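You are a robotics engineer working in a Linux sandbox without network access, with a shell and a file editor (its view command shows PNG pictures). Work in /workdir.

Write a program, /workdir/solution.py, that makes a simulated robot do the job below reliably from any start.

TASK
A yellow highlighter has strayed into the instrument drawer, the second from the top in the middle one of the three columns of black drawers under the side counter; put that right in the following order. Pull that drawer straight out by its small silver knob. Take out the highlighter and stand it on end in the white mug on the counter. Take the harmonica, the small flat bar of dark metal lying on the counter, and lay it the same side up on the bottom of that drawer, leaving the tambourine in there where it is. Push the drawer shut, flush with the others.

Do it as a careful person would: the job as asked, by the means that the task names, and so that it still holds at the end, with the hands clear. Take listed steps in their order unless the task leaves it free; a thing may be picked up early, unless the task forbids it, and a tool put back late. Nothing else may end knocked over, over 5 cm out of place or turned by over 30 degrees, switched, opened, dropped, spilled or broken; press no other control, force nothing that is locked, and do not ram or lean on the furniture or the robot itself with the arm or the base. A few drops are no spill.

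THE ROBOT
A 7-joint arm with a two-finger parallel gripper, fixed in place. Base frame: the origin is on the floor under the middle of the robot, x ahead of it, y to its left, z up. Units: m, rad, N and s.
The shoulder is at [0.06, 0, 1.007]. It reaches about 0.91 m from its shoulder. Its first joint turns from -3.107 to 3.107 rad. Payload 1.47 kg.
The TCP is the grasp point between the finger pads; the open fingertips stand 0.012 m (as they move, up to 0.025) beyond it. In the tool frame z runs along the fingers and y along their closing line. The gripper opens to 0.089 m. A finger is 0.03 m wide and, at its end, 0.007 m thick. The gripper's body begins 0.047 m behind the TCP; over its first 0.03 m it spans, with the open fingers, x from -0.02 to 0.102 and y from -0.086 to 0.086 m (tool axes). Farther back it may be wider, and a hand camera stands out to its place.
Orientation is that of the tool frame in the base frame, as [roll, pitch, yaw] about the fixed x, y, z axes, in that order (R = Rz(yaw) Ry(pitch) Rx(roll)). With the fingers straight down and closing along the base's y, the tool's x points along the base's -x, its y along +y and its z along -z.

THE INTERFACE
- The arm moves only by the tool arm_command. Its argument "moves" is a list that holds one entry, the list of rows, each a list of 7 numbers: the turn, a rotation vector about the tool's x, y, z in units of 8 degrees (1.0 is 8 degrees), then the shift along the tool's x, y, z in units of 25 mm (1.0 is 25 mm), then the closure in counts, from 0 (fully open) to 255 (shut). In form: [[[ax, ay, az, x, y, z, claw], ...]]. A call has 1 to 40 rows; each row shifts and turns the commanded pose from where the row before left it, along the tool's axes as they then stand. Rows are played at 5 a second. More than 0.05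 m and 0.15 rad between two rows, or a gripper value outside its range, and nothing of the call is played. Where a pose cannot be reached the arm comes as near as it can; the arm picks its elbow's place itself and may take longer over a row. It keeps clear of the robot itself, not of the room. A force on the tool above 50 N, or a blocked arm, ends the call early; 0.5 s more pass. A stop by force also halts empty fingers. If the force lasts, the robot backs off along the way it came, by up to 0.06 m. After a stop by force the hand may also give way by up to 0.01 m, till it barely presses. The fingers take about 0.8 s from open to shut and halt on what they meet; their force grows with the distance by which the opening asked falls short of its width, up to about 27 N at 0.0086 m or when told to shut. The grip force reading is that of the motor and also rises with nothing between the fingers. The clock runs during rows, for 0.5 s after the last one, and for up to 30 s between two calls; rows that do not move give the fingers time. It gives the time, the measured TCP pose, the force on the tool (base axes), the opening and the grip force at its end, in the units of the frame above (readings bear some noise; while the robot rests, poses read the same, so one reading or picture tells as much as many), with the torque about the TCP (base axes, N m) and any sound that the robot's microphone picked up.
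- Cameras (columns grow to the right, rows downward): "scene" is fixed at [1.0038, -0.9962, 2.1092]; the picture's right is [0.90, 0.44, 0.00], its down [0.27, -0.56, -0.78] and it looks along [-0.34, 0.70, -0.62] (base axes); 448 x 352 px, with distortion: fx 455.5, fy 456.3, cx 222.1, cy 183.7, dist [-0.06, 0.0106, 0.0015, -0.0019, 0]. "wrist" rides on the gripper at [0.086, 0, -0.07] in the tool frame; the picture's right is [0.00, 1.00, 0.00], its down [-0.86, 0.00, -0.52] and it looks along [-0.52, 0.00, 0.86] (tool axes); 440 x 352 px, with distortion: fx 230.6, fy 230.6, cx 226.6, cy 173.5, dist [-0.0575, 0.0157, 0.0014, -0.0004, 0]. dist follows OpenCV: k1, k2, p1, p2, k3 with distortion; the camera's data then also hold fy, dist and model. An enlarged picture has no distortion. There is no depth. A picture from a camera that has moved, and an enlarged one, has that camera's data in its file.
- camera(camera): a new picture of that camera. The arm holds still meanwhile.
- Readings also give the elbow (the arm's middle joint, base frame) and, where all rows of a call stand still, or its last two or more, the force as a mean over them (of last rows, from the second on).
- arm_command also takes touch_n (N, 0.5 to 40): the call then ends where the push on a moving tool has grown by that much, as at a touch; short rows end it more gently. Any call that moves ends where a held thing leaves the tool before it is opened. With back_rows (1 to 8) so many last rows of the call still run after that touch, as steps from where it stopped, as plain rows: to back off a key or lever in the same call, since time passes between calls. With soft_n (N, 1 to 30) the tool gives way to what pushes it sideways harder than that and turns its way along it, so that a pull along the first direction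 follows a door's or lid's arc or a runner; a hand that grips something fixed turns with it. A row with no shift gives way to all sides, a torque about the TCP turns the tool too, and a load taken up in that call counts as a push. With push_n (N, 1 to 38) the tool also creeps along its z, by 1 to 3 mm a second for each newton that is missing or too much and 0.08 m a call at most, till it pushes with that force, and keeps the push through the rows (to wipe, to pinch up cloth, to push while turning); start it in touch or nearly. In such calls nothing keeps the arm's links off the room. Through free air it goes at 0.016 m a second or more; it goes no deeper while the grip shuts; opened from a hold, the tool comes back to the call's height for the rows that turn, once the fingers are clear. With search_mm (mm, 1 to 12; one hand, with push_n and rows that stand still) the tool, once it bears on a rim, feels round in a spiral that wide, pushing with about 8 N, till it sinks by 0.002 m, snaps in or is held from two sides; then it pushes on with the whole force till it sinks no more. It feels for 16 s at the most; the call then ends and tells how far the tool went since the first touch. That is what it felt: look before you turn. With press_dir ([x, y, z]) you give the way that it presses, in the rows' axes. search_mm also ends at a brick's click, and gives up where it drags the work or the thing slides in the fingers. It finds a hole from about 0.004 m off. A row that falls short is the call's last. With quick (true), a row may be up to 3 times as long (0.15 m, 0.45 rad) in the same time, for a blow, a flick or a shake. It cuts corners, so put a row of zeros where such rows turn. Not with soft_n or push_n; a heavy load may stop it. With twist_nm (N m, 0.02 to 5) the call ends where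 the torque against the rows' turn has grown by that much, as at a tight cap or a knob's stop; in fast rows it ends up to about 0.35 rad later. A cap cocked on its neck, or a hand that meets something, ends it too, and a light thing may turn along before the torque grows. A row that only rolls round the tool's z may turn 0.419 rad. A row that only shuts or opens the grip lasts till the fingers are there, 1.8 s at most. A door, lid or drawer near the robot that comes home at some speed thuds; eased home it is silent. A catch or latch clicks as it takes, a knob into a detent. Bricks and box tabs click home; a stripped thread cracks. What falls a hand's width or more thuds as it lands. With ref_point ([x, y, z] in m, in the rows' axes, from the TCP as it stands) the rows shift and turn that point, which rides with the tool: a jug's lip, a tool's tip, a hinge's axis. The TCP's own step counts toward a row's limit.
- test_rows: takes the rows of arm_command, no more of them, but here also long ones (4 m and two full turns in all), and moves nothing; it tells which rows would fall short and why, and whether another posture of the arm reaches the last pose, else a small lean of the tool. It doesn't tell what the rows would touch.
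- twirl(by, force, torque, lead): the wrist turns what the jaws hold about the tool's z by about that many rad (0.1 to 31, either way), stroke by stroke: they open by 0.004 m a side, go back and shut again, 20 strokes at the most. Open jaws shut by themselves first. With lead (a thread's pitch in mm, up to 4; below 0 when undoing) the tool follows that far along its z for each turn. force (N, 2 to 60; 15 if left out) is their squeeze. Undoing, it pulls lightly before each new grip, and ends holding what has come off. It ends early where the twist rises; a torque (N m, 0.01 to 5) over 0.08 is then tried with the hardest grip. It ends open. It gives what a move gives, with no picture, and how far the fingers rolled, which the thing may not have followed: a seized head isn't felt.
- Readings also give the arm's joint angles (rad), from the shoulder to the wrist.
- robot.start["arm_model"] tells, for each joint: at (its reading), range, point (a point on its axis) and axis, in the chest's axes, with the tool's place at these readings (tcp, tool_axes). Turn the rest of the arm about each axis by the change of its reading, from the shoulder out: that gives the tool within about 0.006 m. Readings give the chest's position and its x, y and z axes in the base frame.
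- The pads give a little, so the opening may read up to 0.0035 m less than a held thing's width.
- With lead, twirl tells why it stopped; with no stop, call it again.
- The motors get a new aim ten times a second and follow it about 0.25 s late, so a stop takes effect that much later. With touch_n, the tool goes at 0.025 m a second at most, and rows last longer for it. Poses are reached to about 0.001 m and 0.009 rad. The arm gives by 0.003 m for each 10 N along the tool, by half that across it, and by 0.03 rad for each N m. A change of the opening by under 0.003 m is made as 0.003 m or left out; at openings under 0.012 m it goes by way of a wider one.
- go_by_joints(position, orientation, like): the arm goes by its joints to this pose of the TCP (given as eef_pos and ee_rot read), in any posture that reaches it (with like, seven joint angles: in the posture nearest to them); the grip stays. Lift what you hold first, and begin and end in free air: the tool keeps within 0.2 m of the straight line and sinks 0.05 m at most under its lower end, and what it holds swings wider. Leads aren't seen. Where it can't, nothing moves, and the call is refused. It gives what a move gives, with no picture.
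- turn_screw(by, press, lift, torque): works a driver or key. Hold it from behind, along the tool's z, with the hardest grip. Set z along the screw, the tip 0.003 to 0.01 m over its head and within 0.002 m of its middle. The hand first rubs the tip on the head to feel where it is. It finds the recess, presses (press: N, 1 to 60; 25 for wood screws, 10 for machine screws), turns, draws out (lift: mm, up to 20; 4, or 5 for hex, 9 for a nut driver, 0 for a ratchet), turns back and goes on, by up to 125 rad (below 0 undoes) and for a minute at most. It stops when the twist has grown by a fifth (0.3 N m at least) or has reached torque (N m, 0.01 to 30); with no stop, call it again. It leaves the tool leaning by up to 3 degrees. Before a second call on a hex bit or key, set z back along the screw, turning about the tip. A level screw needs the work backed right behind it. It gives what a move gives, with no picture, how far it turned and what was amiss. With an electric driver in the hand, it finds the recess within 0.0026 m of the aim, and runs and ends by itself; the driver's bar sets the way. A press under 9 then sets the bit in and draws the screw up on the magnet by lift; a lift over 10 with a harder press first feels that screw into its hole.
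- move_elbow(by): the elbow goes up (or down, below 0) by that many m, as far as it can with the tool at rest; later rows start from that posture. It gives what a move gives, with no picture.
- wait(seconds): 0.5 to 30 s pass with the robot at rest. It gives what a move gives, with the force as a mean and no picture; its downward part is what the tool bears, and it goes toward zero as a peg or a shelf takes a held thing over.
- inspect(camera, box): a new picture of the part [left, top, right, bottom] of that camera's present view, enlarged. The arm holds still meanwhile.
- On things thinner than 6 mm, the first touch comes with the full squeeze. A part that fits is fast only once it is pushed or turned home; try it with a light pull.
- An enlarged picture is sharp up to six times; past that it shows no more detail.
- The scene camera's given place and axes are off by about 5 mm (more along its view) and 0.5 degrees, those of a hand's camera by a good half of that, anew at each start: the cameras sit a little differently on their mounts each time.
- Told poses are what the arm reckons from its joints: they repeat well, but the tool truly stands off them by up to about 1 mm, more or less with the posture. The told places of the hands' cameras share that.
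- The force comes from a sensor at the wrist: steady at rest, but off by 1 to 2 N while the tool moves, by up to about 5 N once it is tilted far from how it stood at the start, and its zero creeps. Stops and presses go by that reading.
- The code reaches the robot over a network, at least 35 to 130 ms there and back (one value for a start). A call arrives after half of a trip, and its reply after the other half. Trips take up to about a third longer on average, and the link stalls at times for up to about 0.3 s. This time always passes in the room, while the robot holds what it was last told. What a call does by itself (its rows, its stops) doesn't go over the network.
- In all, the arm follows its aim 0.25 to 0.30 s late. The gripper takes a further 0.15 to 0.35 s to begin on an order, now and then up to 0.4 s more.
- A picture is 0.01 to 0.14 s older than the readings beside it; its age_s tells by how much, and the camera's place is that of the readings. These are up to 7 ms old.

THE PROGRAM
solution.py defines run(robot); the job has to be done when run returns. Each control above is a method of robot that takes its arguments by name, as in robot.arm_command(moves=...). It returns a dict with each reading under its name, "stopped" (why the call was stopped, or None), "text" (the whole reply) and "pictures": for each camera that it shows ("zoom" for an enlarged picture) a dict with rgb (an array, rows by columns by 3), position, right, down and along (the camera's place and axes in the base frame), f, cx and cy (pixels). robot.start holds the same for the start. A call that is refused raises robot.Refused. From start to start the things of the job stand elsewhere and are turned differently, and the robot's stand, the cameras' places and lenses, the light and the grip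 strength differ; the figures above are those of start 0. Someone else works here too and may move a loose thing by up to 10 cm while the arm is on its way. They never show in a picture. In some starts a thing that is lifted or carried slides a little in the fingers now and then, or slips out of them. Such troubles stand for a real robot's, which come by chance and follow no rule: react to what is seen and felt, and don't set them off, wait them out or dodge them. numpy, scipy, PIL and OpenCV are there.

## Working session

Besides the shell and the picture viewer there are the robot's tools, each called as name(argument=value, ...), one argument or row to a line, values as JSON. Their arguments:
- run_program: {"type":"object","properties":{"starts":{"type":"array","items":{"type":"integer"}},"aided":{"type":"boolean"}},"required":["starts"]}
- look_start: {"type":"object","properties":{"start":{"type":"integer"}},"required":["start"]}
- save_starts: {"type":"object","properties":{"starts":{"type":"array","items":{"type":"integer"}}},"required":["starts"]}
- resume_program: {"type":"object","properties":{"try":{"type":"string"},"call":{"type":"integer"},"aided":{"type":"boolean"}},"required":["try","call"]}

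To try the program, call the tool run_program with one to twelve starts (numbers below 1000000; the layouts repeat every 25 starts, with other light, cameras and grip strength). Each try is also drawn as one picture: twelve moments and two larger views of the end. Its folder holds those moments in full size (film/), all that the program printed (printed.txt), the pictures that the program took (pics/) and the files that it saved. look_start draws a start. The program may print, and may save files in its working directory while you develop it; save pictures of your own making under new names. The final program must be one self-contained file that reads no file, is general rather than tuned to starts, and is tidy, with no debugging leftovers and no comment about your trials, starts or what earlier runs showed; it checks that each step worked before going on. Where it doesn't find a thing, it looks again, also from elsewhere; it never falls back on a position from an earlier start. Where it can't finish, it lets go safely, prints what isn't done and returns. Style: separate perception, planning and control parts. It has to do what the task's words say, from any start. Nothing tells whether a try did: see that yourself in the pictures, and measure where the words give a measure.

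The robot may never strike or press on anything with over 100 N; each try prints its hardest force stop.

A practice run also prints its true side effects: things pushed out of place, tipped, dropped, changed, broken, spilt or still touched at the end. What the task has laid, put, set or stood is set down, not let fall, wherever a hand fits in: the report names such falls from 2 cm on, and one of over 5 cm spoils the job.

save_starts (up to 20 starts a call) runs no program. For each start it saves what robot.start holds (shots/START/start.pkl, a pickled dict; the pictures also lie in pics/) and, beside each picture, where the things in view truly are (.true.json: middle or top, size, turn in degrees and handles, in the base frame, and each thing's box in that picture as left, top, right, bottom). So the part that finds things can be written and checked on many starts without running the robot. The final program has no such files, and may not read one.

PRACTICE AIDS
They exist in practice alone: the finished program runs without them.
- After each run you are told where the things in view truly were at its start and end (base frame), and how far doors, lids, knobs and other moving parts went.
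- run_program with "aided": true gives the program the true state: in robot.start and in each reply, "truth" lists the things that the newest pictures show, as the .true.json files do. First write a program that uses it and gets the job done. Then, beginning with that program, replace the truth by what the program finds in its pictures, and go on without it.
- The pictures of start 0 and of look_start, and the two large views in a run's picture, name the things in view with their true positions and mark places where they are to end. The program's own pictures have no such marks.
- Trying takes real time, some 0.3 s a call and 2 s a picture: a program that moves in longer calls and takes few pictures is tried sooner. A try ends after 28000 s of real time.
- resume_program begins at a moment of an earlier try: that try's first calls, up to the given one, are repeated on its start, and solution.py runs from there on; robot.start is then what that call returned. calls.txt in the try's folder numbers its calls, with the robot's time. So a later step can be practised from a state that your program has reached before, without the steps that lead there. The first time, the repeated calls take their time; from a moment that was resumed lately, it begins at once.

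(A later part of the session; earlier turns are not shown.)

```bash
cd /workdir; cat src/p0_head.py src/p1_perception.py
```

```text
"""Swap a stray highlighter in the instrument drawer for the harmonica on the counter.

The parts, in order: geometry helpers, perception, planning, control, and the job itself.

All but the last layer of control works in the cabinet frame. Its origin is on the floor under the
knob of the shut instrument drawer, x points into the cabinet, y to the left along it and z up.
The program finds that frame in its pictures; only the shapes of things are written down here.
"""
import itertools
from collections import deque
from contextlib import suppress
from dataclasses import dataclass, field, replace

import cv2
import numpy as np
from scipy import ndimage, optimize
from scipy.spatial.transform import Rotation

# Shapes of the furniture, in metres, in the cabinet frame.
COLUMN_PITCH = 0.395
KNOB_HEIGHTS = (0.753, 0.576, 0.399, 0.222)
KNOB_Z = KNOB_HEIGHTS[1]
FRONT_X = 0.023
COUNTER_Z = 0.88
COUNTER_X = (-0.02, 0.41)
FREE_COUNTER = ((-0.01, 0.04), (0.37, 0.54))  # corners of the stretch between jug and headphones
SLIDING_ROOM = ((0.05, 0.12), (0.23, 0.45))  # the part of it that a thing may be drawn to
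DRAWER_TRAVEL = 0.26
DRAWER_FLOOR_Z = 0.504
DRAWER_HALF_WIDTH = 0.173
DRAWER_INSIDE_X = (0.053, 0.35)  # when shut
OPEN_SPACE = ((-0.3, -0.05, 0.8), (-0.1, 0.35, 1.08))  # corners of the free air before the counter
COUNTER_THINGS = (  # boxes round what stands beside that stretch, as spans along x, y and z
    ((0.0, 0.155), (-0.12, 0.035), (COUNTER_Z, 1.04)),  # water jug
    ((-0.01, 0.4), (-0.7, -0.13), (COUNTER_Z, 1.02)),  # mixer
    ((0.21, 0.4), (-0.15, 0.06), (COUNTER_Z, 1.25)),  # lamp
    ((0.07, 0.3), (0.58, 0.8), (COUNTER_Z, 0.95)),  # headphones
    ((0.26, 0.38), (0.49, 0.61), (COUNTER_Z, 0.9)),  # foot of the microphone's boom
)

# Shapes of the loose things.
MUG_RADIUS, MUG_WALL, MUG_HEIGHT, MUG_FLOOR = 0.039, 0.004, 0.095, 0.008
MUG_HANDLE_REACH = 0.077
HARMONICA_SIZE = (0.102, 0.028, 0.021)
HIGHLIGHTER_SIZE = (0.1225, 0.016, 0.016)
TAMBOURINE_RADIUS, TAMBOURINE_HEIGHT = 0.104, 0.048

# The hand.
FULL_OPENING = 0.0889
PAD_HALF_WIDTH = 0.016
HAND_CAMERA = np.array([0.086, 0, -0.07])
RELEASE_PLAY = 0.016  # how far the fingers open beyond a thing that they let go

X, Y, Z = np.eye(3)


class Trouble(Exception):
    """A step cannot be done, or did not work."""


class Slip(Trouble):
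    """What the hand held has left it."""


@dataclass
class Bar:
    """A long thing that lies on a level surface."""
    centre: np.ndarray
    yaw: float
    size: tuple

    @property
    def ground(self):
        return self.centre[2] - self.size[2] / 2

    @property
    def frame(self):
        return pose(self.centre, turn(Z, self.yaw))


@dataclass
class Mug:
    foot: np.ndarray  # the middle of its base
    handle_yaw: float


# ======================================================================================
# Geometry
# ======================================================================================

def unit(v):
    v = np.asarray(v, float)
    return v / np.linalg.norm(v, axis=-1, keepdims=True)


def level(angle):
    """The level unit vector at this angle from x."""
    return np.array([np.cos(angle), np.sin(angle), 0.0])


def turn(axis, angle):
    return Rotation.from_rotvec(np.asarray(axis, float) * angle).as_matrix()


def pose(position, axes=np.eye(3)):
    result = np.eye(4)
    result[:3, :3], result[:3, 3] = axes, position
    return result


def shifted(frame, by):
    return pose(frame[:3, 3] + by, frame[:3, :3])


def apply(frame, points):
    return np.asarray(points, float) @ frame[:3, :3].T + frame[:3, 3]


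def gap_between(first, second):
    """How far apart two poses are: (distance, angle)."""
    change = np.linalg.inv(first) @ second
    return np.linalg.norm(change[:3, 3]), Rotation.from_matrix(change[:3, :3]).magnitude()


def hand_axes(heading, lean):
    """Fingers leaning from straight down toward a heading, closing level; the camera trails."""
    z = level(heading) * np.sin(lean) - Z * np.cos(lean)
    y = np.cross(Z, level(heading))
    return np.column_stack([np.cross(y, z), y, z])


def poses_between(start, end, step, swing):
    """Poses on the straight way from start (left out) to end, at most step and swing apart."""
    rotation = Rotation.from_matrix(start[:3, :3].T @ end[:3, :3]).as_rotvec()
    shift = end[:3, 3] - start[:3, 3]
    count = int(np.ceil(max(np.linalg.norm(shift) / step, np.linalg.norm(rotation) / swing, 1)))
    return [pose(start[:3, 3] + shift * t, start[:3, :3] @ turn(rotation, t))
            for t in np.arange(1, count + 1) / count]


# ======================================================================================
# Perception
# ======================================================================================

class View:
    """A picture with its camera, placed in the working frame."""

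    def __init__(self, picture, base, offset=0):
        self.rgb = np.asarray(picture["rgb"], np.float32)
        self.grey = self.rgb.mean(2)
        self.size = np.array(self.grey.shape[::-1])
        self.position = apply(base, picture["position"]) + offset
        self.axes = np.array([picture["right"], picture["down"], picture["along"]]) @ base[:3, :3].T
        self.focal = np.array([picture["f"], picture.get("fy", picture["f"])])
        self.middle = np.array([picture["cx"], picture["cy"]])
        self.distortion = np.array(picture.get("dist", np.zeros(5)), float)
        self.free = np.ones(self.grey.shape, np.uint8)  # 0 where something known is in the way
        self.layers = {}

    def distort(self, flat):
        k1, k2, p1, p2, k3 = self.distortion
        x, y = flat[..., 0], flat[..., 1]
        r2 = np.minimum(x * x + y * y, 2.0)
        gain = 1 + r2 * (k1 + r2 * (k2 + r2 * k3))
        return np.stack([x * gain + 2 * p1 * x * y + p2 * (r2 + 2 * x * x),
                         y * gain + 2 * p2 * x * y + p1 * (r2 + 2 * y * y)], -1)

    def pixels(self, points):
        """Where points show in the picture; those behind the camera fall far outside it."""
        seen = (np.asarray(points, float) - self.position) @ self.axes.T
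        flat = np.clip(seen[..., :2] / np.maximum(seen[..., 2:], 1e-4), -3, 3)
        return self.distort(flat) * self.focal + self.middle

    def rays(self, pixels):
        flat = target = (np.asarray(pixels, float) - self.middle) / self.focal
        for _ in range(10):
            flat = flat + target - self.distort(flat)
        return unit(flat @ self.axes[:2] + self.axes[2])

    def on_level(self, pixels, height):
        """The points at a given height that pixels show."""
        rays = self.rays(pixels)
        return self.position + rays * (height - self.position[2]) / rays[..., 2:]

    def holds(self, pixels, border=0):
        return ((pixels >= border) & (pixels <= self.size - 1 - border)).all(-1)

    def sample(self, layer, pixels):
        """The values of a layer of this picture at any pixels."""
        return ndimage.map_coordinates(layer, [pixels[..., 1], pixels[..., 0]], order=1, mode="nearest")

    def pixel_size(self, point):
        """The length that one pixel spans at a point."""
        return np.linalg.norm(point - self.position) / self.focal[0]

    def region(self, points):
        """The pixels that a convex thing with these points covers."""
        covered = np.zeros(self.grey.shape, np.uint8)
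        points = points[(points - self.position) @ self.axes[2] > 0.02]
        if len(points):
            cv2.fillConvexPoly(covered, cv2.convexHull(self.pixels(points).round().astype(np.int32)), 1)
        return covered > 0

    def hide(self, points):
        """Leaves out of account what lies behind a convex thing with these points."""
        self.free[self.region(points)] = 0

    def hide_balls(self, balls):
        """The same for a thing that is covered by balls (x, y, z, radius)."""
        spokes = unit(grid(*[(-1, 0, 1)] * 3) + 1e-9)
        self.hide((balls[:, None, :3] + spokes * balls[:, None, 3:]).reshape(-1, 3))

    def yellowness(self, blur):
        """How surely (0 to 1) each pixel shows the highlighter's yellow, blurred over so many pixels."""
        blur = max(round(2 * blur) / 2, 0.7)
        if blur not in self.layers:
            red, green, blue = np.moveaxis(cv2.GaussianBlur(self.rgb, (0, 0), 0.7), -1, 0)
            purity = (np.minimum(red, green) - blue) / (np.maximum(red, green) + 15)
            self.layers[blur] = cv2.GaussianBlur(np.clip((purity - 0.26) / 0.14, 0, 1), (0, 0), blur)
        return self.layers[blur]

    def edges(self, blur, slack):
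        """For each of 12 directions across an edge, how plainly (0 to 1) one runs within slack pixels."""
        if (blur, slack) not in self.layers:
            tones = cv2.GaussianBlur(np.log(self.rgb + 40), (0, 0), blur) * (2.5 * blur)
            down, right = np.gradient(tones, axis=(0, 1))
            xx, xy, yy = (right * right).mean(2), (right * down).mean(2), (down * down).mean(2)
            disc = cv2.getStructuringElement(cv2.MORPH_ELLIPSE, (2 * slack + 1,) * 2)
            layers = []
            for angle in np.arange(12) * np.pi / 12:
                aligned = (xx - yy) * float(np.cos(2 * angle)) + 2 * xy * float(np.sin(2 * angle))
                step = np.sqrt(np.maximum(0, aligned - 0.5 * (xx + yy)) * 2)
                layers.append(cv2.dilate(step / (step + 0.08), disc))
            self.layers[blur, slack] = np.array(layers)
        return self.layers[blur, slack]

    def edge_support(self, points, tangents, blur, slack=0):
        """How plainly an edge shows along each piece of a line, and whether that piece is in sight."""
        pixels = self.pixels(points)
        run = self.pixels(points + 0.001 * tangents) - pixels
        direction = np.round(np.arctan2(run[..., 0], -run[..., 1]) * 12 / np.pi).astype(int) % 12
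        column, row = np.moveaxis(np.clip(pixels, 0, self.size - 1.001), -1, 0)
        left, top = column.astype(int), row.astype(int)
        layers, u, v = self.edges(blur, slack), column - left, row - top
        support = ((1 - v) * ((1 - u) * layers[direction, top, left] + u * layers[direction, top, left + 1])
                   + v * ((1 - u) * layers[direction, top + 1, left] + u * layers[direction, top + 1, left + 1]))
        return support, self.holds(pixels, 1) & (self.free[top, left] > 0)


def edge_score(view, outline, tolerance):
    """How well outlines lie on edges: 0 for none or out of sight, below 0 for plainly not there.

    An outline is (points, tangents, weights); the tolerance is in metres.
    """
    points, tangents, weights = outline
    pixel = view.pixel_size(points.reshape(-1, 3).mean(0))
    blur = float(np.clip(np.round(2 * 0.0008 / pixel) / 2, 1, 3))
    support, in_sight = view.edge_support(points, tangents, blur, int(min(tolerance / pixel, 12)))
    return (in_sight * (weights * support - 0.3 * np.maximum(weights, 0))).sum(-1) / np.maximum(weights, 0).sum(-1)


def best_fit(score, seeds, steps):
    """The parameters with the highest score(parameters, tolerance), and that score.

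    The seeds lie about the steps apart; the first of these is a length. The best distinct seeds
    each climb on ever finer steps.
    """
    seeds, steps = np.asarray(seeds, float), np.asarray(steps, float)
    scores = np.concatenate([score(part, 0.6 * steps[0])
                             for part in np.array_split(seeds, 1 + len(seeds) // 3000)])
    climbers = []
    for seed in seeds[np.argsort(-scores)[:600]]:
        if len(climbers) < 16 and all((np.abs(seed - other) > 1.1 * steps).any() for other in climbers):
            climbers.append(seed)
    climbers = np.array(climbers)
    moves = np.array(list(itertools.product((0, -1, 1), repeat=len(steps))))
    for fineness in (1, 0.5, 0.5, 0.25, 0.25, 0.25, 0.12, 0.12, 0.12, 0.06, 0.06, 0.06):
        trials = climbers[:, None] + moves * steps * fineness
        scores = score(trials.reshape(-1, len(steps)), 0.5 * fineness * steps[0]).reshape(len(trials), -1)
        climbers = trials[np.arange(len(trials)), scores.argmax(1)]
    scores = score(climbers, 0)
    best_fit.rival = max([sc for c, sc in zip(climbers, scores) if np.linalg.norm((c - climbers[scores.argmax()])[:2]) > 0.03] + [-1])  #DEV
    return climbers[scores.argmax()], scores.max()


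def grid(*axes):
    return np.stack(np.meshgrid(*axes, indexing="ij"), -1).reshape(-1, len(axes))


def around(place, reach):
    """The square area that reaches so far round a place."""
    return place[:2] - reach, place[:2] + reach


def spots_in(area, step):
    """Places that cover an area, given as two opposite corners."""
    return [np.arange(low, high + step / 2, step) for low, high in zip(*area)]


# ---- The hand camera -----------------------------------------------------------------

# Edges of a wide-open finger that stand out against the room, as (from, to) in the tool frame.
FINGER_EDGES = (
    ((-0.015, 0.0444, -0.022), (-0.015, 0.0444, 0.008)),
    ((-0.012, 0.0444, 0.0112), (0.012, 0.0444, 0.0112)),
    ((0.015, 0.047, 0.0115), (0.015, 0.0505, 0.0115)),
    ((0.015, 0.0522, -0.002), (0.015, 0.0522, 0.009)),
    ((0.015, 0.0532, -0.022), (0.015, 0.0532, -0.008)),
)


def camera_offset(views):
    """How far the hand camera sits from its told place, by views (in the tool frame) of the open fingers."""
    lines = np.array([np.linspace(*edge, 8) * (1, side, 1) for edge in FINGER_EDGES for side in (-1, 1)])
    points, tangents = lines.reshape(-1, 3), np.repeat(unit(lines[:, 1] - lines[:, 0]), 8, axis=0)

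    def score(offsets, tolerance):
        outline = points - offsets[:, None], tangents, np.ones(len(points))
        return sum(edge_score(view, outline, tolerance) for view in views) - 200 * (offsets ** 2).sum(1)

    offset, plainness = best_fit(score, grid(*[np.arange(-0.009, 0.0091, 0.0015)] * 3), [0.0015] * 3)
    camera_offset.plain = plainness / len(views)  #DEV
    return offset if plainness > 0.15 * len(views) else np.zeros(3)


# ---- The mug -------------------------------------------------------------------------

def mug_outline(view, feet):
    """The rim's two edges, the sides and the near edge of the base, for mugs at these places."""
    feet = np.column_stack([feet, np.full(len(feet), COUNTER_Z)])[:, None]
    toward = view.position - feet
    bearing = np.arctan2(toward[..., 1], toward[..., 0])
    flank = np.arccos(np.minimum(1, MUG_RADIUS / np.linalg.norm(toward[..., :2], axis=-1)))
    circle, rise = np.arange(20) * np.pi / 10, np.linspace(0.015, 0.08, 6)
    parts = [(bearing + circle, MUG_RADIUS, MUG_HEIGHT - 0.0015, False),
             (bearing + circle, MUG_RADIUS - MUG_WALL, MUG_HEIGHT - 0.0015, False),
             (bearing + flank * np.linspace(-0.8, 0.8, 7), MUG_RADIUS - 0.001, 0.002, False),
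             (bearing + flank + 0 * rise, MUG_RADIUS, rise, True),
             (bearing - flank + 0 * rise, MUG_RADIUS, rise, True)]
    points, tangents = [], []
    for angles, radius, height, upright in parts:
< truncated lines 342-386 >
... (MUG_RADIUS, 0.09), (MUG_HANDLE_REACH, 0.03), (MUG_HANDLE_REACH, 0.075))]
    return mug.foot + np.vstack([rim, rim + Z * (MUG_HEIGHT + 0.002)]), mug.foot + np.array(handle)


# ---- The harmonica -------------------------------------------------------------------

# Its edges: (axis that they lie across, how far out, how high, places along them, weights). The weights
# hold where that side faces away from the camera, is seen edge-on, and faces it. Edges round the
# harmonica and past its ends count against it.
ACROSS, ALONG, PAST = np.linspace(-0.009, 0.009, 4), np.linspace(-0.04, 0.04, 9), (-0.07, -0.061, 0.061, 0.07)
HARMONICA_EDGES = (
    (0, 0.049, 0.006, ACROSS, (1.5, 1.5, 1.5)),
    (0, 0.051, -0.005, ACROSS, (0, 0, 1)),
    (0, 0.063, 0.0, ACROSS, (-0.8, -0.8, -0.8)),
    (1, 0.0115, 0.009, ALONG, (1, 0, 0)),
    (1, 0.0135, 0.005, ALONG, (0, 1, 1)),
    (1, 0.0135, -0.005, ALONG, (0, 0, 0.7)),
    (1, 0.022, 0.009, ALONG, (-0.4, -0.4, 0)),
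    (1, 0.022, -0.01, ALONG, (0, 0, -0.4)),
    (1, 0.0115, 0.009, PAST, (-1.5, 0, 0)),
    (1, 0.0135, 0.003, PAST, (0, -1.5, -1.5)),
)


def harmonica_outline(view, frames):
    """The edges of the covers and of the comb between them, for each of the harmonica's frames."""
    eye = np.einsum("nab,na->nb", frames[:, :3, :3], view.position - frames[:, :3, 3])
    points, tangents, weights = [], [], []
    for (axis, out, height, spread, (away, edge_on, toward)), sign in itertools.product(HARMONICA_EDGES, (-1, 1)):
        normal, tangent = sign * np.eye(3)[axis], np.eye(3)[1 - axis]
        slope = (eye @ normal - HARMONICA_SIZE[axis] / 2) / eye[:, 2].clip(0.01)
        weight = np.interp(slope, (-0.45, -0.15, 0, 0.2), (away, edge_on, edge_on, toward))
        points.append(normal * out + Z * height + np.outer(spread, tangent))
        tangents.append(np.tile(tangent, (len(spread), 1)))
        weights.append(np.outer(weight, np.ones(len(spread))))
    rotations = frames[:, :3, :3].transpose(0, 2, 1)
    return (np.vstack(points) @ rotations + frames[:, None, :3, 3], np.vstack(tangents) @ rotations,
            np.hstack(weights))


def lying_frames(places, height):
    """The frames of things that lie level at these (x, y, yaw)."""
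    frames = np.tile(np.eye(4), (len(places), 1, 1))
    frames[:, :3, :3] = Rotation.from_rotvec(np.outer(places[:, 2], Z)).as_matrix()
    frames[:, :2, 3], frames[:, 2, 3] = places[:, :2], height
    return frames


def find_harmonica(view, area, ground):
    """The harmonica whose middle lies in an area at the ground's height, and how plainly it shows."""
    height = ground + HARMONICA_SIZE[2] / 2

    def score(places, tolerance):
        return edge_score(view, harmonica_outline(view, lying_frames(places, height)), tolerance)

    seeds = grid(*spots_in(area, 0.008), np.arange(16) * np.pi / 16)
    (x, y, yaw), plainness = best_fit(score, seeds, (0.008, 0.008, np.pi / 16))
    return Bar(np.array([x, y, height]), yaw, HARMONICA_SIZE), plainness


# ---- The highlighter and the tambourine ----------------------------------------------

LABEL_ENDS = (-0.049, 0.0095)  # of the white label, along the highlighter toward its cap


def highlighter_score(view, frames, tolerance):
    """How well the highlighter's yellow ends, its white label and its sides fit each of its frames."""
    half, radius = HIGHLIGHTER_SIZE[0] / 2, HIGHLIGHTER_SIZE[1] / 2
    along = np.arange(-half - 0.009, half + 0.01, 0.002)
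    axis = frames[:, None, :3, 0]
    middles = frames[:, None, :3, 3] + along[:, None] * axis
    side = unit(np.cross(axis, view.position - middles))
    front = np.cross(side, axis)
    yellow = (np.abs(along) < half) & ((along < LABEL_ENDS[0]) | (along > LABEL_ENDS[1]))
    layer = view.yellowness(tolerance / view.pixel_size(frames[:, :3, 3].mean(0)))

    def agreement(points, expected):
        pixels = view.pixels(points)
        in_sight = view.holds(pixels) & (view.sample(view.free, pixels) > 0)
        return (in_sight * view.sample(layer, pixels) * np.where(expected, 1, -1)).sum(-1) / yellow.sum()

    colour = agreement(middles + radius * front, yellow)
    colour += sum(agreement(middles + sign * (radius + 0.003 + tolerance) * side, False) for sign in (-1, 1)) / 2
    sides = np.concatenate([(middles + sign * radius * side)[:, 6:-6:3] for sign in (-1, 1)], 1)
    return 0.5 * colour + edge_score(view, (sides, axis, np.ones(sides.shape[1])), tolerance)


def find_highlighter(view, area, ground):
    """The highlighter that lies in an area, its yaw toward the cap, and how plainly it shows."""
    height = ground + HIGHLIGHTER_SIZE[2] / 2
    places = view.on_level(np.argwhere(view.yellowness(0) * view.free > 0.8)[:, ::-1], height)[:, :2]
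    places = places[((places > np.subtract(area[0], 0.06)) & (places < np.add(area[1], 0.06))).all(1)]
    if len(places) < 12:
        return None, 0
    caps = np.unique(np.round(places / 0.006), axis=0) * 0.006
    seeds = [(*(cap - 0.035 * level(yaw)[:2]), yaw) for cap in caps for yaw in np.arange(40) * np.pi / 20]
    (x, y, yaw), plainness = best_fit(
        lambda lying, tolerance: highlighter_score(view, lying_frames(lying, height), tolerance),
        seeds, (0.006, 0.006, 0.1))
    return Bar(np.array([x, y, height]), yaw, HIGHLIGHTER_SIZE), plainness


def pivoted(held, changes):
    """A held thing's frames after it has slid (along the tool's x and z) and pivoted between the pads."""
    changes = np.atleast_2d(changes)
    moves = np.tile(np.eye(4), (len(changes), 1, 1))
    moves[:, :3, :3] = Rotation.from_rotvec(np.outer(changes[:, 2], Y)).as_matrix()
    pinch = 0.02 * Z
    moves[:, :3, 3] = pinch - moves[:, :3, :3] @ pinch + np.outer(changes[:, 0], X) + np.outer(changes[:, 1], Z)
    return moves @ held


def find_held_highlighter(view, held):
    """The held highlighter's frame, from a view in the tool frame; the old one if the view fits none.

    The camera looks along the gap between the pads, so each row of the picture cuts across the
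    highlighter. The width of yellow in it tells which part that is and how far away.
    """
    half, radius = HIGHLIGHTER_SIZE[0] / 2, HIGHLIGHTER_SIZE[1] / 2
    rows, middle = np.arange(2, view.size[1] - 2, 2), int(view.pixels(0.02 * Z)[0])
    rays = view.rays(np.column_stack([np.full(len(rows), middle), rows]))
    pixel_angles = np.linalg.norm(view.rays(np.column_stack([np.full(len(rows), middle + 1), rows])) - rays, axis=1)
    widths = view.yellowness(0)[rows, middle - 40:middle + 41].sum(1) * pixel_angles
    if (widths > 0.05).sum() < 12:
        return held

    def misfit(changes, ramp):
        frames = pivoted(held, changes)
        eye = np.einsum("nab,na->nb", frames[:, :3, :3], view.position - frames[:, :3, 3])
        sight = rays @ frames[:, :3, :3]
        closing = np.maximum(1e-3, -sight[..., 2] * np.sign(eye[:, 2:]))
        reach = np.abs(eye[:, 2:]) / closing
        on_axis, on_skin = (eye[:, :1] + (reach - depth / closing) * sight[..., 0] for depth in (0, radius))
        inside = np.minimum(half - np.minimum(np.abs(on_axis), np.abs(on_skin)),
                            np.maximum(LABEL_ENDS[0] - on_skin, on_skin - LABEL_ENDS[1]))
        expected = np.clip(0.5 + inside / (0.001 + 2 * ramp), 0, 1) * 2 * radius / np.maximum(reach, 0.02)
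        return np.sqrt(np.abs(expected - widths) + 0.002).mean(1) - np.sqrt(0.002)

    def score(changes, tolerance):
        return -misfit(changes, tolerance) - 0.004 * np.linalg.norm(changes / (0.01, 0.01, 0.2), axis=1) ** 0.7

    seeds = grid(np.arange(-0.03, 0.031, 0.003), np.arange(-0.009, 0.013, 0.003), np.arange(-1.5, 1.51, 0.06))
    change, _ = best_fit(score, seeds, (0.003, 0.003, 0.06))
    log('held change', change, misfit(change, 0)[0].round(3))  #DEV
    return pivoted(held, change)[0] if misfit(change, 0)[0] < 0.06 else held


def yellow_over_mug(view, mug):
    """The area (in square metres) of yellow that shows where the top of a highlighter in the mug is."""
    ring = np.array([level(angle) for angle in np.arange(12) * np.pi / 6])
    corners = mug.foot + np.vstack([ring * 0.035 + Z * MUG_HEIGHT, ring * 0.055 + Z * 0.135])
    return (view.yellowness(0)[view.region(corners)] > 0.5).sum() * view.pixel_size(mug.foot + Z * 0.12) ** 2


def circle_outline(centres, radius, normal):
    first = unit(np.cross(normal, Y))
    spokes = np.array([turn(normal, angle) @ first for angle in np.arange(36) * np.pi / 18])
    return centres[:, None] + radius * spokes, np.cross(normal, spokes), np.ones(len(spokes))


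def find_tambourine(view, area):
    """The middle of the tambourine's skin, and how plainly it shows."""
    height, radius = DRAWER_FLOOR_Z + TAMBOURINE_HEIGHT - 0.004, TAMBOURINE_RADIUS - 0.005

    def score(places, tolerance):
        centres = np.column_stack([places, np.full(len(places), height)])
        return edge_score(view, circle_outline(centres, radius, Z), tolerance)

    return best_fit(score, grid(*spots_in(area, 0.008)), (0.008, 0.008))


def tambourine_hull(centre):
    rim = np.array([level(angle) for angle in np.arange(24) * np.pi / 12]) * (TAMBOURINE_RADIUS + 0.008)
    return np.append(centre, DRAWER_FLOOR_Z) + np.vstack([rim, rim + Z * TAMBOURINE_HEIGHT])


@dataclass(frozen=True)
class Kind:
    """One of the two bars that the job moves, and how it is told in a view."""
    name: str
    size: tuple
    find: object
    plain: float  # the least plainness that counts as seeing it


HIGHLIGHTER = Kind("highlighter", HIGHLIGHTER_SIZE, find_highlighter, 0.65)
HARMONICA = Kind("harmonica", HARMONICA_SIZE, find_harmonica, 0.1)


# ---- The cabinet ---------------------------------------------------------------------

KNOBS = np.array([(-0.005, y, z) for y in (-COLUMN_PITCH, 0, COLUMN_PITCH) for z in KNOB_HEIGHTS])


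def specks(view):
    """The pixels of small bright spots on a black ground, which is how the knobs show."""
    smooth = ndimage.gaussian_filter(view.grey, 0.7)
    offsets = np.hypot(*np.mgrid[-8:9, -8:9])
    ring = (offsets > 5.5) & (offsets < 7)
    ground = ndimage.percentile_filter(smooth, 85, footprint=ring)
    rise = smooth - ground
    peaks = (smooth == ndimage.maximum_filter(smooth, 9)) & (ground < 0.25 * np.percentile(smooth, 97))
    found = np.argwhere(peaks & (rise > 8 + 0.4 * ground))
    found = found[np.argsort(-rise[tuple(found.T)] / (10 + ground[tuple(found.T)]))][:40]
    pixels = []
    for row, column in found:
        rows, columns = slice(max(row - 4, 0), row + 5), slice(max(column - 4, 0), column + 5)
        weights = np.clip(smooth[rows, columns] - ground[row, column] - 0.15 * rise[row, column], 0, 25)
        pixels.append(np.array(ndimage.center_of_mass(weights))[::-1] + (columns.start, rows.start))
    return np.reshape(pixels, (-1, 2))


def find_knob(view, expected):
    """The place of the drawer's knob, seen from close by, and how plainly it shows."""

    def score(shifts, tolerance):
        outline = circle_outline(expected + shifts, 0.008, unit(view.position - expected))
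        return edge_score(view, outline, tolerance) - 2 * np.abs(shifts[:, 0]) - 20 * np.abs(shifts[:, 2])

    seeds = grid(np.arange(-0.04, 0.041, 0.004), np.arange(-0.02, 0.021, 0.002), [0])
    shift, plainness = best_fit(score, seeds, (0.002, 0.002, 0.002))
    return expected + shift, plainness


def placed(points, frames):
    """Points of the cabinet under each of several level frames (x, y, yaw)."""
    x, y, yaw = np.moveaxis(np.asarray(frames)[..., None], -2, 0)
    cos, sin = np.cos(yaw), np.sin(yaw)
    px, py, pz = points.T
    return np.stack([x + cos * px - sin * py, y + sin * px + cos * py, pz + 0 * x], -1)


def cabinet_guesses(views, spots, robot):
    """The frames (x, y, yaw) that put two of the spots on knobs of different columns."""
    feet = np.concatenate([view.on_level(pixels, height)[:, :2]
                           for view, pixels in zip(views, spots) for height in KNOB_HEIGHTS])
    feet = feet[np.linalg.norm(feet - robot, axis=1) < 1.5]
    guesses = []
    for right, left in itertools.permutations(feet, 2):
        span = np.linalg.norm(left - right)
        columns = round(span / COLUMN_PITCH)
        if columns in (1, 2) and abs(span - columns * COLUMN_PITCH) < 0.04:
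            along = (left - right) / span
            inward = np.array([along[1], -along[0]])
            if inward @ (right - robot) > 0.2:
                for offset in (0,) if columns == 2 else (-0.5, 0.5):
                    middle = (left + right) / 2 + along * offset * COLUMN_PITCH
                    guesses.append((*middle, np.arctan2(inward[1], inward[0])))
    return np.reshape(guesses, (-1, 3))


def find_cabinet(views, robot):
    """The cabinet's frame from the grid of its knobs, or None where the views leave doubt.

    It is sure only of a grid whose place in the row of columns is beyond doubt: knobs of both
    outer columns show, or the black fronts end where that grid says that they do.
    """
    spots = [specks(view) for view in views]
    guesses = cabinet_guesses(views, spots, robot[:2])
    if not len(guesses):
        return None
    seen = [(view, pixels) for view, pixels in zip(views, spots) if len(pixels)]

    def misses(frames):
        """For each view and knob, the angle from the knob to the nearest spot, as a vector."""
        result = []
        for view, pixels in seen:
            apart = (view.pixels(placed(KNOBS, frames))[..., None, :] - pixels) / view.focal
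            nearest = np.linalg.norm(apart, axis=-1).argmin(-1)
            result.append(np.take_along_axis(apart, nearest[..., None, None], -2)[..., 0, :])
        return np.stack(result, -3)

    def hits(frames):
        return np.maximum(0, 1 - (misses(frames) ** 2).sum(-1) / 0.025 ** 2)

    def fit(frame):
        for _ in range(2):
            matched = hits(frame) > 0
            frame = optimize.least_squares(lambda f: misses(f)[matched].ravel(), frame,
                                           loss="soft_l1", f_scale=0.006).x
        return frame

    def merit(frame):
        unseen = hits(frame).reshape(len(seen), 3, -1).sum((0, 2)) < 1.5
        fronts = grid([FRONT_X], np.linspace(-0.55, 0.55, 12), (0.3, 0.4, 0.5))[np.repeat(unseen, 12)]
        pale = 0
        for view in views:
            pixels = view.pixels(placed(fronts, frame))
            pale += (view.holds(pixels) & (view.sample(view.grey, pixels) > 0.22 * np.percentile(view.grey, 97))).sum()
        return hits(frame).sum() - 0.25 * pale

    best = max((fit(guess) for guess in guesses[np.argsort(-hits(guesses).sum((1, 2)))[:12]]), key=merit)
    sideways = np.array([-np.sin(best[2]), np.cos(best[2]), 0]) * COLUMN_PITCH
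    lead = merit(best) - max(merit(best + sideways), merit(best - sideways))
    log('cab', (hits(best) > 0).reshape(-1, 3, 4).sum(2).tolist(), round(merit(best), 1), round(lead, 1), [len(s) for s in spots])  #DEV
    if hits(best).sum() < 4 or lead < 1.5:
        return None
    return pose((*best[:2], 0), turn(Z, best[2]))
```

```bash
cd /workdir; sed -n 195,250p src/p1_perception.py
```

```text
    parts = [(bearing + circle, MUG_RADIUS, MUG_HEIGHT - 0.0015, False),
             (bearing + circle, MUG_RADIUS - MUG_WALL, MUG_HEIGHT - 0.0015, False),
             (bearing + flank * np.linspace(-0.8, 0.8, 7), MUG_RADIUS - 0.001, 0.002, False),
             (bearing + flank + 0 * rise, MUG_RADIUS, rise, True),
             (bearing - flank + 0 * rise, MUG_RADIUS, rise, True)]
    points, tangents = [], []
    for angles, radius, height, upright in parts:
        outward = np.stack([np.cos(angles), np.sin(angles), 0 * angles], -1)
        points.append(feet + outward * radius + np.multiply.outer(height, Z))
        tangents.append(Z + 0 * outward if upright else np.cross(Z, outward))
    points, tangents = np.concatenate(points, 1), np.concatenate(tangents, 1)
    return points, tangents, np.ones(points.shape[:2])


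def handle_outline(view, foot, yaws):
    """The two edges of the handle's bow as the camera sees them, less what the mug's body hides."""
    bow, wide, tall, thick = np.linspace(-1.25, 1.25, 12)[:, None], 0.031, 0.032, 0.0125
    outward = np.column_stack([np.cos(yaws), np.sin(yaws), 0 * yaws])[:, None]
    middle = foot + outward * (0.04 + wide * np.cos(bow)) + Z * (0.0515 + tall * np.sin(bow))
    tangents = unit(-outward * wide * np.sin(bow) + Z * tall * np.cos(bow))
    across = thick / 2 * unit(np.cross(tangents, middle - view.position))
    points = np.concatenate([middle + across, middle - across], 1)
    sight = points[..., None, :] + unit(view.position - points)[..., None, :] * np.arange(0.01, 0.15, 0.005)[:, None]
    inside = ((np.linalg.norm((sight - foot)[..., :2], axis=-1) < MUG_RADIUS + 0.004)
              & (sight[..., 2] < COUNTER_Z + MUG_HEIGHT + 0.004))
    return points, np.concatenate([tangents, tangents], 1), np.where(inside.any(-1), 1e-6, 1.0)


def find_mug(view, area):
    """The middle of the base of the mug that stands in an area of the counter, and how plainly it shows."""
    place, plainness = best_fit(lambda feet, tolerance: edge_score(view, mug_outline(view, feet), tolerance),
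                                grid(*spots_in(area, 0.007)), (0.007, 0.007))
    return np.append(place, COUNTER_Z), plainness


def find_handle(views, foot):
    """The yaw of the mug's handle, and by how much that yaw fits better than any far from it."""
    yaws, scores = np.radians(np.arange(0, 360, 3)), 0
    for view in views:
        outline = handle_outline(view, foot, yaws)
        scores = scores + (edge_score(view, outline, 0.001) + 0.07) * outline[2].mean(1)
    scores = ndimage.gaussian_filter1d(scores, 1, mode="wrap")
    yaw = yaws[scores.argmax()]
    return yaw, scores.max() - scores[np.cos(yaws - yaw) < 0.8].max()


def mug_hull(mug):
    """Two convex sets of points: the mug's body and its handle."""
    rim = np.array([level(angle) for angle in np.arange(16) * np.pi / 8]) * (MUG_RADIUS + 0.004)
    outward, side = level(mug.handle_yaw), level(mug.handle_yaw + np.pi / 2)
    handle = [outward * reach + side * half + Z * height for half in (-0.01, 0.01) for reach, height in
              ((MUG_RADIUS, 0.01), (MUG_RADIUS, 0.09), (MUG_HANDLE_REACH, 0.03), (MUG_HANDLE_REACH, 0.075))]
    return mug.foot + np.vstack([rim, rim + Z * (MUG_HEIGHT + 0.002)]), mug.foot + np.array(handle)


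# ---- The harmonica -------------------------------------------------------------------
```

```bash
cd /workdir; sed -n 1,400p src/p2_plan.py
```

```text
# ======================================================================================
# Planning
# ======================================================================================

def ball_chain(start, end, radius, spacing=None):
    """Balls (x, y, z, radius) that fill a rod."""
    start, end = np.asarray(start, float), np.asarray(end, float)
    count = 1 + int(np.ceil(np.linalg.norm(end - start) / (spacing or radius)))
    return [(*point, radius) for point in np.linspace(start, end, count)]


def fingertip_reach(opening):
    """How far the fingertips stand beyond the TCP; the fingers swing on links."""
    return np.interp(opening, (0, 0.019, 0.037, 0.054, 0.072, 0.089),
                     (0.0237, 0.0247, 0.0242, 0.0222, 0.018, 0.012))


def finger_balls(opening):
    """The two fingers with their links, as balls in the tool frame."""
    tip, half = fingertip_reach(opening), opening / 2
    link_y = np.interp(opening, (0, 0.037, 0.089), (0.046, 0.063, 0.080))
    link_z = np.interp(opening, (0, 0.037, 0.089), (-0.044, -0.050, -0.068))
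    balls = []
    for side in (-1, 1):
        for x in (-0.0125, 0.0125):
            y = side * (half + 0.0035)
            balls += ball_chain((x, y, tip - 0.0035), (x, y, tip - 0.037), 0.0036, 0.009)
        y = side * (half + 0.007)
        balls += ball_chain((0, y, tip - 0.014), (0, y, tip - 0.036), 0.008)
        knuckle = (0, side * (half + 0.011), tip - 0.047)
        balls += [(x, *knuckle[1:], 0.008) for x in (-0.008, 0.008)]
        balls += ball_chain(knuckle, (0, side * link_y, link_z), 0.009, 0.012)[1:]
    return np.array(balls)


def palm_balls():
    """The gripper's body, the block on its back and the camera, as balls in the tool frame."""
    balls = ball_chain((0, -0.034, -0.066), (0, 0.034, -0.066), 0.0245)
    balls += ball_chain((0, -0.025, -0.095), (0, 0.025, -0.095), 0.031)
    balls += ball_chain((0, -0.014, -0.132), (0, 0.014, -0.132), 0.037)
    balls += [(0, 0, -0.168, 0.041), (0, -0.042, -0.165, 0.012)]
    balls += [(-0.04, 0, z, 0.022) for z in (-0.094, -0.11)]
    balls += [(0.093, 0, -0.083, 0.02)] + ball_chain((0.045, 0, -0.118), (0.07, 0, -0.1), 0.01, 0.013)
    return np.array(balls)


class Kinematics:
    """The arm's joints and the balls that cover its links; works on many postures at once."""

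    # (joint that carries it, from, to, radius), in the chest's axes with all joints at zero
    LINKS = (
        (1, (0.06, 0.087, 0.0), (0.06, 0.087, 0.11), 0.053),
        (2, (0.06, 0.0, 0.12), (0.06, 0.0, 0.22), 0.052),
        (2, (0.08, 0.0, 0.26), (0.1125, 0.0, 0.293), 0.053),
        (3, (0.1125, -0.08, 0.293), (0.035, -0.08, 0.38), 0.05),
        (3, (0.035, -0.03, 0.39), (0.035, 0.0, 0.48), 0.048),
        (4, (0.035, -0.015, 0.52), (0.035, -0.065, 0.575), 0.046),
        (4, (0.035, -0.065, 0.61), (0.035, -0.06, 0.6355), 0.044),
        (5, (0.035, 0.0, 0.6355), (-0.041, 0.0, 0.6355), 0.046),
        (5, (-0.041, 0.0, 0.66), (-0.041, 0.0, 0.69), 0.043),
        (5, (0.0, 0.0, 0.675), (0.0, 0.0, 0.675), 0.035),
    )

    def __init__(self, start):
        model = start["arm_model"]
        self.low, self.high = np.array(model["range"]).T
        self.chest = pose(start["chest position"])
        axes, points, undo = [], [], np.eye(4)
        for axis, point, angle in zip(unit(model["axis"]), np.array(model["point"]), model["at"]):
            axes.append(undo[:3, :3] @ axis)
            points.append(apply(undo, point))
            back = turn(axis, -angle)
            undo = undo @ pose(point - back @ point, back)
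        self.axes, self.points = np.array(axes), np.array(points)
        self.crosses = np.array([np.cross(np.eye(3), axis) for axis in self.axes])
        tool_axes = Rotation.from_matrix(np.array(model["tool_axes"]).T).as_matrix()
        self.tool = undo @ pose(model["tcp"], tool_axes)
        balls = [(joint, ball) for joint, *rod in self.LINKS for ball in ball_chain(*rod)]
        self.ball_joints = np.array([joint for joint, _ in balls])
        self.balls = np.array([ball for _, ball in balls])
        self.place_base(np.eye(4))

    def place_base(self, base):
        """Says where the robot's base frame lies in the working frame."""
        self.base = base
        self.root = base @ self.chest

    def links(self, postures):
        angles = np.atleast_2d(postures)[:, :, None, None]
        rotations = (np.eye(3) + np.sin(angles) * self.crosses
                     + (1 - np.cos(angles)) * (self.crosses @ self.crosses))
        frames = np.zeros((len(angles), 7, 4, 4))
        frames[..., :3, :3], frames[..., 3, 3] = rotations, 1
        frames[..., :3, 3] = self.points - np.einsum("njab,jb->nja", rotations, self.points)
        frames[:, 0] = self.root @ frames[:, 0]
        for joint in range(1, 7):
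            frames[:, joint] = frames[:, joint - 1] @ frames[:, joint]
        return frames

    def tcp(self, postures):
        return self.links(postures)[:, 6] @ self.tool

    def solve(self, targets, seeds, rounds=30):
        """The postures nearest the seeds that reach the targets, and which of them do."""
        postures = np.array(np.atleast_2d(seeds), float)
        for _ in range(rounds + 1):
            frames = self.links(postures)
            tool = frames[:, 6] @ self.tool
            rotation = targets[..., :3, :3] @ tool[:, :3, :3].transpose(0, 2, 1)
            error = np.hstack([targets[..., :3, 3] - tool[:, :3, 3],
                               0.3 * Rotation.from_matrix(rotation).as_rotvec()])
            reached = np.linalg.norm(error, axis=1) < 3e-4
            if reached.all():
                break
            axes = np.einsum("njab,jb->nja", frames[..., :3, :3], self.axes)
            points = np.einsum("njab,jb->nja", frames[..., :3, :3], self.points) + frames[..., :3, 3]
            jacobian = np.concatenate([np.cross(axes, tool[:, None, :3, 3] - points), 0.3 * axes], 2)
            gram = jacobian.transpose(0, 2, 1) @ jacobian + 2e-4 * np.eye(6)
            step = (jacobian @ np.linalg.solve(gram, error[..., None]))[..., 0]
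            step /= np.maximum(1, np.abs(step).max(1, keepdims=True) / 0.4)
            postures = np.clip(postures + step * ~reached[:, None], self.low, self.high)
        return postures, reached


class Solids:
    """A set of upright boxes, rods and upright rings that tells how far points are from it."""

    def __init__(self, boxes=(), rods=(), rings=()):
        self.boxes, self.rods, self.rings = list(boxes), list(rods), list(rings)

    def __add__(self, other):
        return Solids(self.boxes + other.boxes, self.rods + other.rods, self.rings + other.rings)

    def padded(self, by):
        return Solids([(centre, half + by, yaw) for centre, half, yaw in self.boxes],
                      [(start, end, radius + by) for start, end, radius in self.rods],
                      [(centre, radius, wall + by, height + by) for centre, radius, wall, height in self.rings])

    @staticmethod
    def box(xs, ys, zs):
        spans = np.array([xs, ys, zs], float)
        return Solids(boxes=[(spans.mean(1), np.ptp(spans, axis=1) / 2, 0.0)])

    @staticmethod
    def turned_box(centre, size, yaw):
        return Solids(boxes=[(np.asarray(centre, float), np.asarray(size) / 2, yaw)])

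    @staticmethod
    def rod(radius, *points):
        points = np.array(points, float)
        return Solids(rods=[(a, b, radius) for a, b in zip(points, points[1:])])

    @staticmethod
    def ring(centre, radii, zs):
        middle = np.array([centre[0], centre[1], np.mean(zs)])
        return Solids(rings=[(middle, np.mean(radii), np.ptp(radii) / 2, np.ptp(zs) / 2)])

    def distance(self, points):
        x, y, z = np.moveaxis(np.asarray(points, np.float32), -1, 0).copy()
        nearest = np.full(x.shape, np.inf, np.float32)

        def meet(*overs):
            outside = np.sqrt(sum(np.maximum(over, 0) ** 2 for over in overs))
            np.minimum(nearest, outside + np.minimum(np.maximum.reduce(overs), 0), out=nearest)

        for centre, half, yaw in self.boxes:
            (cx, cy, cz), (hx, hy, hz) = centre.tolist(), half.tolist()
            u, v = x - cx, y - cy
            if yaw:
                cos, sin = float(np.cos(yaw)), float(np.sin(yaw))
                u, v = cos * u + sin * v, cos * v - sin * u
            meet(np.abs(u) - hx, np.abs(v) - hy, np.abs(z - cz) - hz)
        for centre, radius, half_wall, half_height in self.rings:
            cx, cy, cz = centre.tolist()
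            meet(np.abs(np.hypot(x - cx, y - cy) - float(radius)) - float(half_wall),
                 np.abs(z - cz) - float(half_height))
        for start, end, radius in self.rods:
            (ax, ay, az), (dx, dy, dz) = start.tolist(), (end - start).tolist()
            u, v, w = x - ax, y - ay, z - az
            t = np.clip((u * dx + v * dy + w * dz) / (dx * dx + dy * dy + dz * dz), 0, 1)
            gap = np.sqrt((u - t * dx) ** 2 + (v - t * dy) ** 2 + (w - t * dz) ** 2) - float(radius)
            np.minimum(nearest, gap, out=nearest)
        return nearest


def stand_solids():
    """The robot's plate, column and camera mast, in the base frame."""
    return (Solids.box((-0.15, 0.17), (-0.145, 0.215), (0.685, 0.74))
            + Solids.rod(0.1, (0, 0, 0), (0, 0, 0.62))
            + Solids.rod(0.032, (-0.095, 0.16, 0.74), (-0.09, 0.18, 1.45))
            + Solids.rod(0.085, (-0.06, 0.17, 1.5), (-0.05, 0.19, 1.52)))


def furniture_solids():
    """The cabinet, the walls and what stands and hangs by the counter's free stretch."""
    boom_foot, boom_top, boom_knee = (0.315, 0.549, 0.9), (0.226, 0.441, 1.508), (0.011, 0.09, 1.213)
    solids = (Solids.box((FRONT_X, 1), (-1.5, 0.6), (0, COUNTER_Z))
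              + Solids.box((COUNTER_X[0], 1), (-1.5, 1), (COUNTER_Z - 0.036, COUNTER_Z))
              + Solids.box((COUNTER_X[1], 1), (-2, 2), (0, 3))
              + Solids.box((-2, 2), (0.81, 2), (0, 3))
              + Solids.ring((0.076, -0.035), (0, 0.07), (1.04, 1.145))  # neck of the jug
              + Solids.rod(0.02, boom_foot, boom_top, boom_knee)
              + Solids.rod(0.028, boom_knee, (-0.03, -0.14, 1.285))
              + Solids.rod(0.018, boom_knee, (-0.025, -0.055, 1.2), (-0.11, -0.26, 1.24))
              + Solids.rod(0.075, (-0.035, -0.19, 1.2), (-0.04, -0.22, 1.38)))  # microphone
    for spans in COUNTER_THINGS:
        solids += Solids.box(*spans)
    for y, z in itertools.product((-COLUMN_PITCH, 0, COLUMN_PITCH), KNOB_HEIGHTS[:3]):
        if (y, z) != (0, KNOB_Z):
            solids += Solids.rod(0.009, (0, y, z), (FRONT_X, y, z))
    return solids


def drawer_solids(out):
    """The knob, front, sides and bottom of the instrument drawer when it is out so far."""
    front, inside, bottom, rim = FRONT_X - out, DRAWER_INSIDE_X[0] - out, 0.488, 0.634
    solids = (Solids.rod(0.009, (-out, 0, KNOB_Z), (front, 0, KNOB_Z))
              + Solids.box((front, front + 0.019), (-0.197, 0.197), (bottom, 0.664))
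              + Solids.box((front, inside), (-0.19, 0.19), (bottom, rim))
              + Solids.box((front, 0.3), (-0.19, 0.19), (bottom, DRAWER_FLOOR_Z)))
    for side in (-1, 1):
        solids += Solids.box((front, 0.3), (side * DRAWER_HALF_WIDTH, side * 0.19), (bottom, rim))
    return solids


def mug_solids(mug):
    """The mug's wall and handle, a little enlarged."""
    heights = (COUNTER_Z, COUNTER_Z + MUG_HEIGHT + 0.001)
    length = MUG_HANDLE_REACH + 0.004 - MUG_RADIUS
    middle = mug.foot + level(mug.handle_yaw) * (MUG_RADIUS + length / 2) + Z * 0.05
    return (Solids.ring(mug.foot, (MUG_RADIUS - MUG_WALL - 0.003, MUG_RADIUS + 0.003), heights)
            + Solids.turned_box(middle, (length, 0.024, 0.08), mug.handle_yaw))


@dataclass
class World:
    """What is known of the things that move. Where one is not known, all of its room is kept off."""
    out: float = 0.0  # how far the drawer is out
    mug: Mug = None
    mug_filled: bool = False
    tambourine: np.ndarray = None
    bars: dict = field(default_factory=dict)  # the lying bars by their kind

    @property
    def knob(self):
        return np.array([-self.out, 0, KNOB_Z])

    @property
    def mug_top(self):
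        return COUNTER_Z + (MUG_FLOOR + HIGHLIGHTER_SIZE[0] if self.mug_filled else MUG_HEIGHT) + 0.004

    def counter_room(self):
        """All the room that the mug may take up, wherever it stands."""
        return Solids.box(*np.transpose(FREE_COUNTER), (COUNTER_Z, self.mug_top))

    def solids(self, with_drawer=True):
        solids = furniture_solids() + (mug_solids(self.mug) if self.mug else self.counter_room())
        if self.mug and self.mug_filled:
            solids += Solids.ring(self.mug.foot, (0, 0.045), (COUNTER_Z + 0.02, self.mug_top))
        for bar in self.bars.values():
            solids += Solids.turned_box(bar.centre, np.add(bar.size, (0.006, 0.006, 0)), bar.yaw)
        if not with_drawer:
            return solids
        heights = (DRAWER_FLOOR_Z, DRAWER_FLOOR_Z + TAMBOURINE_HEIGHT + 0.002)
        if self.tambourine is None:
            solids += Solids.box((DRAWER_INSIDE_X[0] - self.out, 0.3), (-0.19, 0.19), heights)
        else:
            solids += Solids.ring(self.tambourine, (0, TAMBOURINE_RADIUS + 0.004), heights)
        return solids + drawer_solids(self.out)

    def setting_for(self, load):
        """The setting for putting a load down, with room for the fingers to let go."""
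        others = {kind: bar for kind, bar in self.bars.items() if kind is not load.kind}
        return Setting(replace(self, bars=others).solids(), load.kind.size[1] + RELEASE_PLAY, load)


@dataclass
class Load:
    """A bar in the hand."""
    kind: Kind
    held: np.ndarray  # its frame in the tool frame

    def balls(self):
        length, width, height = self.kind.size
        radius, spread = height / 2, (width - height) / 2
        balls = np.array([ball for y in {-spread, spread} for ball in ball_chain(
            (radius - length / 2, y, 0), (length / 2 - radius, y, 0), radius, 1.5 * radius)])
        return np.column_stack([apply(self.held, balls[:, :3]), balls[:, 3]])


@dataclass
class Setting:
    """What a move has to keep clear of, and the state of the hand while it is made."""
    room: Solids
    opening: float
    load: Load = None


@dataclass
class Way:
    """One way to do a step: straight moves through a chain of poses, and how little it is liked."""
    chain: list
    cost: float = 0.0
    detail: object = None


@dataclass
class Stop:
    """A posture on a route that is being searched for, with the poses that lead to it."""
    posture: np.ndarray
    poses: list
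    cost: float
    pick: int  # which of the chosen ways it heads for
    shoots: int = 0  # how many moves have been tried from it


class Planner:
    """Chooses postures and routes that keep the whole arm off the room and off itself."""

    LINK_MARGIN, PALM_MARGIN, LOAD_MARGIN = 0.012, 0.003, 0.01
    SELF_MARGIN, TRANSIT_MARGIN = 0.02, 0.018
    LIMIT_MARGIN = 0.12
    ROUTE_ROUNDS = 70
    WRIST_BACK, WRIST_OFFSET, ARM_STRETCH = 0.247, 0.076, 0.649

    def __init__(self, kinematics):
        self.kinematics = kinematics
        self.stand = stand_solids()
        self.trunk = Solids.rod(0.062, (0.06, 0, 0.76), (0.06, 0, 1.0))
        self.palm = palm_balls()
        self.random = np.random.default_rng(0)

    def hand_balls(self, setting, load_margin=0):
        parts = [self.palm + (0, 0, 0, self.PALM_MARGIN), finger_balls(setting.opening)]
        return np.vstack(parts + [setting.load.balls() + (0, 0, 0, load_margin)] if setting.load else parts)

    def hand_room(self, tools, setting, load_margin=0):
        """The least gap between the hand and the room, for each pose of the tool."""
        balls = self.hand_balls(setting, load_margin)
        tools = np.asarray(tools)
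        centres = balls[:, :3] @ tools[:, :3, :3].transpose(0, 2, 1) + tools[:, None, :3, 3]
        return (setting.room.distance(centres) - balls[:, 3]).min(1)

    def arm_room(self, postures, setting):
        """The least gap, beyond the margins, of the links to the room and of the robot to itself."""
        arm = self.kinematics
        frames = arm.links(postures)
        carriers = frames[:, arm.ball_joints]
        links = np.einsum("nkab,kb->nka", carriers[..., :3, :3], arm.balls[:, :3]) + carriers[..., :3, 3]
        gap = (setting.room.distance(links) - arm.balls[:, 3]).min(1) - self.LINK_MARGIN

        hand = self.hand_balls(setting)
        hand = np.vstack([hand[:len(self.palm)], hand[len(self.palm)::4] + (0, 0, 0, 0.008)])
        tools = frames[:, 6] @ arm.tool
        hand_centres = hand[:, :3] @ tools[:, :3, :3].transpose(0, 2, 1) + tools[:, None, :3, 3]
        centres = np.concatenate([links, hand_centres], 1)
        radii = np.concatenate([arm.balls[:, 3], hand[:, 3]])
        joints = np.concatenate([arm.ball_joints, np.full(len(hand), 6)])
        in_base = apply(np.linalg.inv(arm.base), centres)
        own = (self.stand.distance(in_base) - radii).min(1)
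        own = np.minimum(own, (self.trunk.distance(in_base[:, joints > 2]) - radii[joints > 2]).min(1))
        for near, far, allowance in ((joints <= 2, joints >= 4, 0), (joints == 4, joints == 6, 0.015)):
            apart = np.linalg.norm(centres[:, near, None] - centres[:, None, far], axis=-1)
            own = np.minimum(own, (apart - radii[near, None] - radii[far]).min((1, 2)) + allowance)
        return np.minimum(gap, own - self.SELF_MARGIN)

    def room(self, postures, setting):
        return np.minimum(self.arm_room(postures, setting),
                          self.hand_room(self.kinematics.tcp(postures), setting))

    def seeds(self, target, count):
        """Postures with the elbow up, spread round the bearing of a target."""
        place = apply(np.linalg.inv(self.kinematics.root), target[:3, 3])
        seeds = self.random.uniform((-1.6, -0.9, -1.6, 0.5, -3, -1, -3), (1.6, 1.5, 1.6, 2.4, 3, 2.4, 3),
                                    (count, 7))
        seeds[:, 0] += np.arctan2(place[1], place[0] - 0.06)
        return np.clip(seeds, self.kinematics.low, self.kinematics.high)

    def strain(self, postures):
        """How awkward postures are: near a joint's end, stretched out, or with the elbow down."""
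        arm = self.kinematics
        spare = np.minimum(postures - arm.low, arm.high - postures)
        cost = (np.maximum(0, 1 - spare / 0.45) ** 2).sum(1)
        cost += 10.0 * (spare.min(1) < self.LIMIT_MARGIN)
        cost += np.maximum(0, 1 - (postures[:, 3] - 0.4) / 0.35) ** 2
        return cost + 0.15 * np.maximum(0, np.abs(postures[:, 2]) - 0.9) ** 2

    def follow(self, postures, targets, spare):
        """Plays a straight move from each posture to its target, the way the arm does.

        spare(postures) tells how much room they have beyond what they need. Gives the last
        postures and a cost for each move, which is infinite where it is blocked or out of reach.
        """
        postures = np.array(np.atleast_2d(postures))
        starts = self.kinematics.tcp(postures)
        shifts = targets[..., :3, 3] - starts[:, :3, 3]
        turns = Rotation.from_matrix(targets[..., :3, :3] @ starts[:, :3, :3].transpose(0, 2, 1)).as_rotvec()
        counts = np.ceil(np.maximum(np.linalg.norm(shifts, axis=1) / 0.03,
                                    np.linalg.norm(turns, axis=1) / 0.12) + 1e-9)
        costs = np.zeros(len(postures))
```

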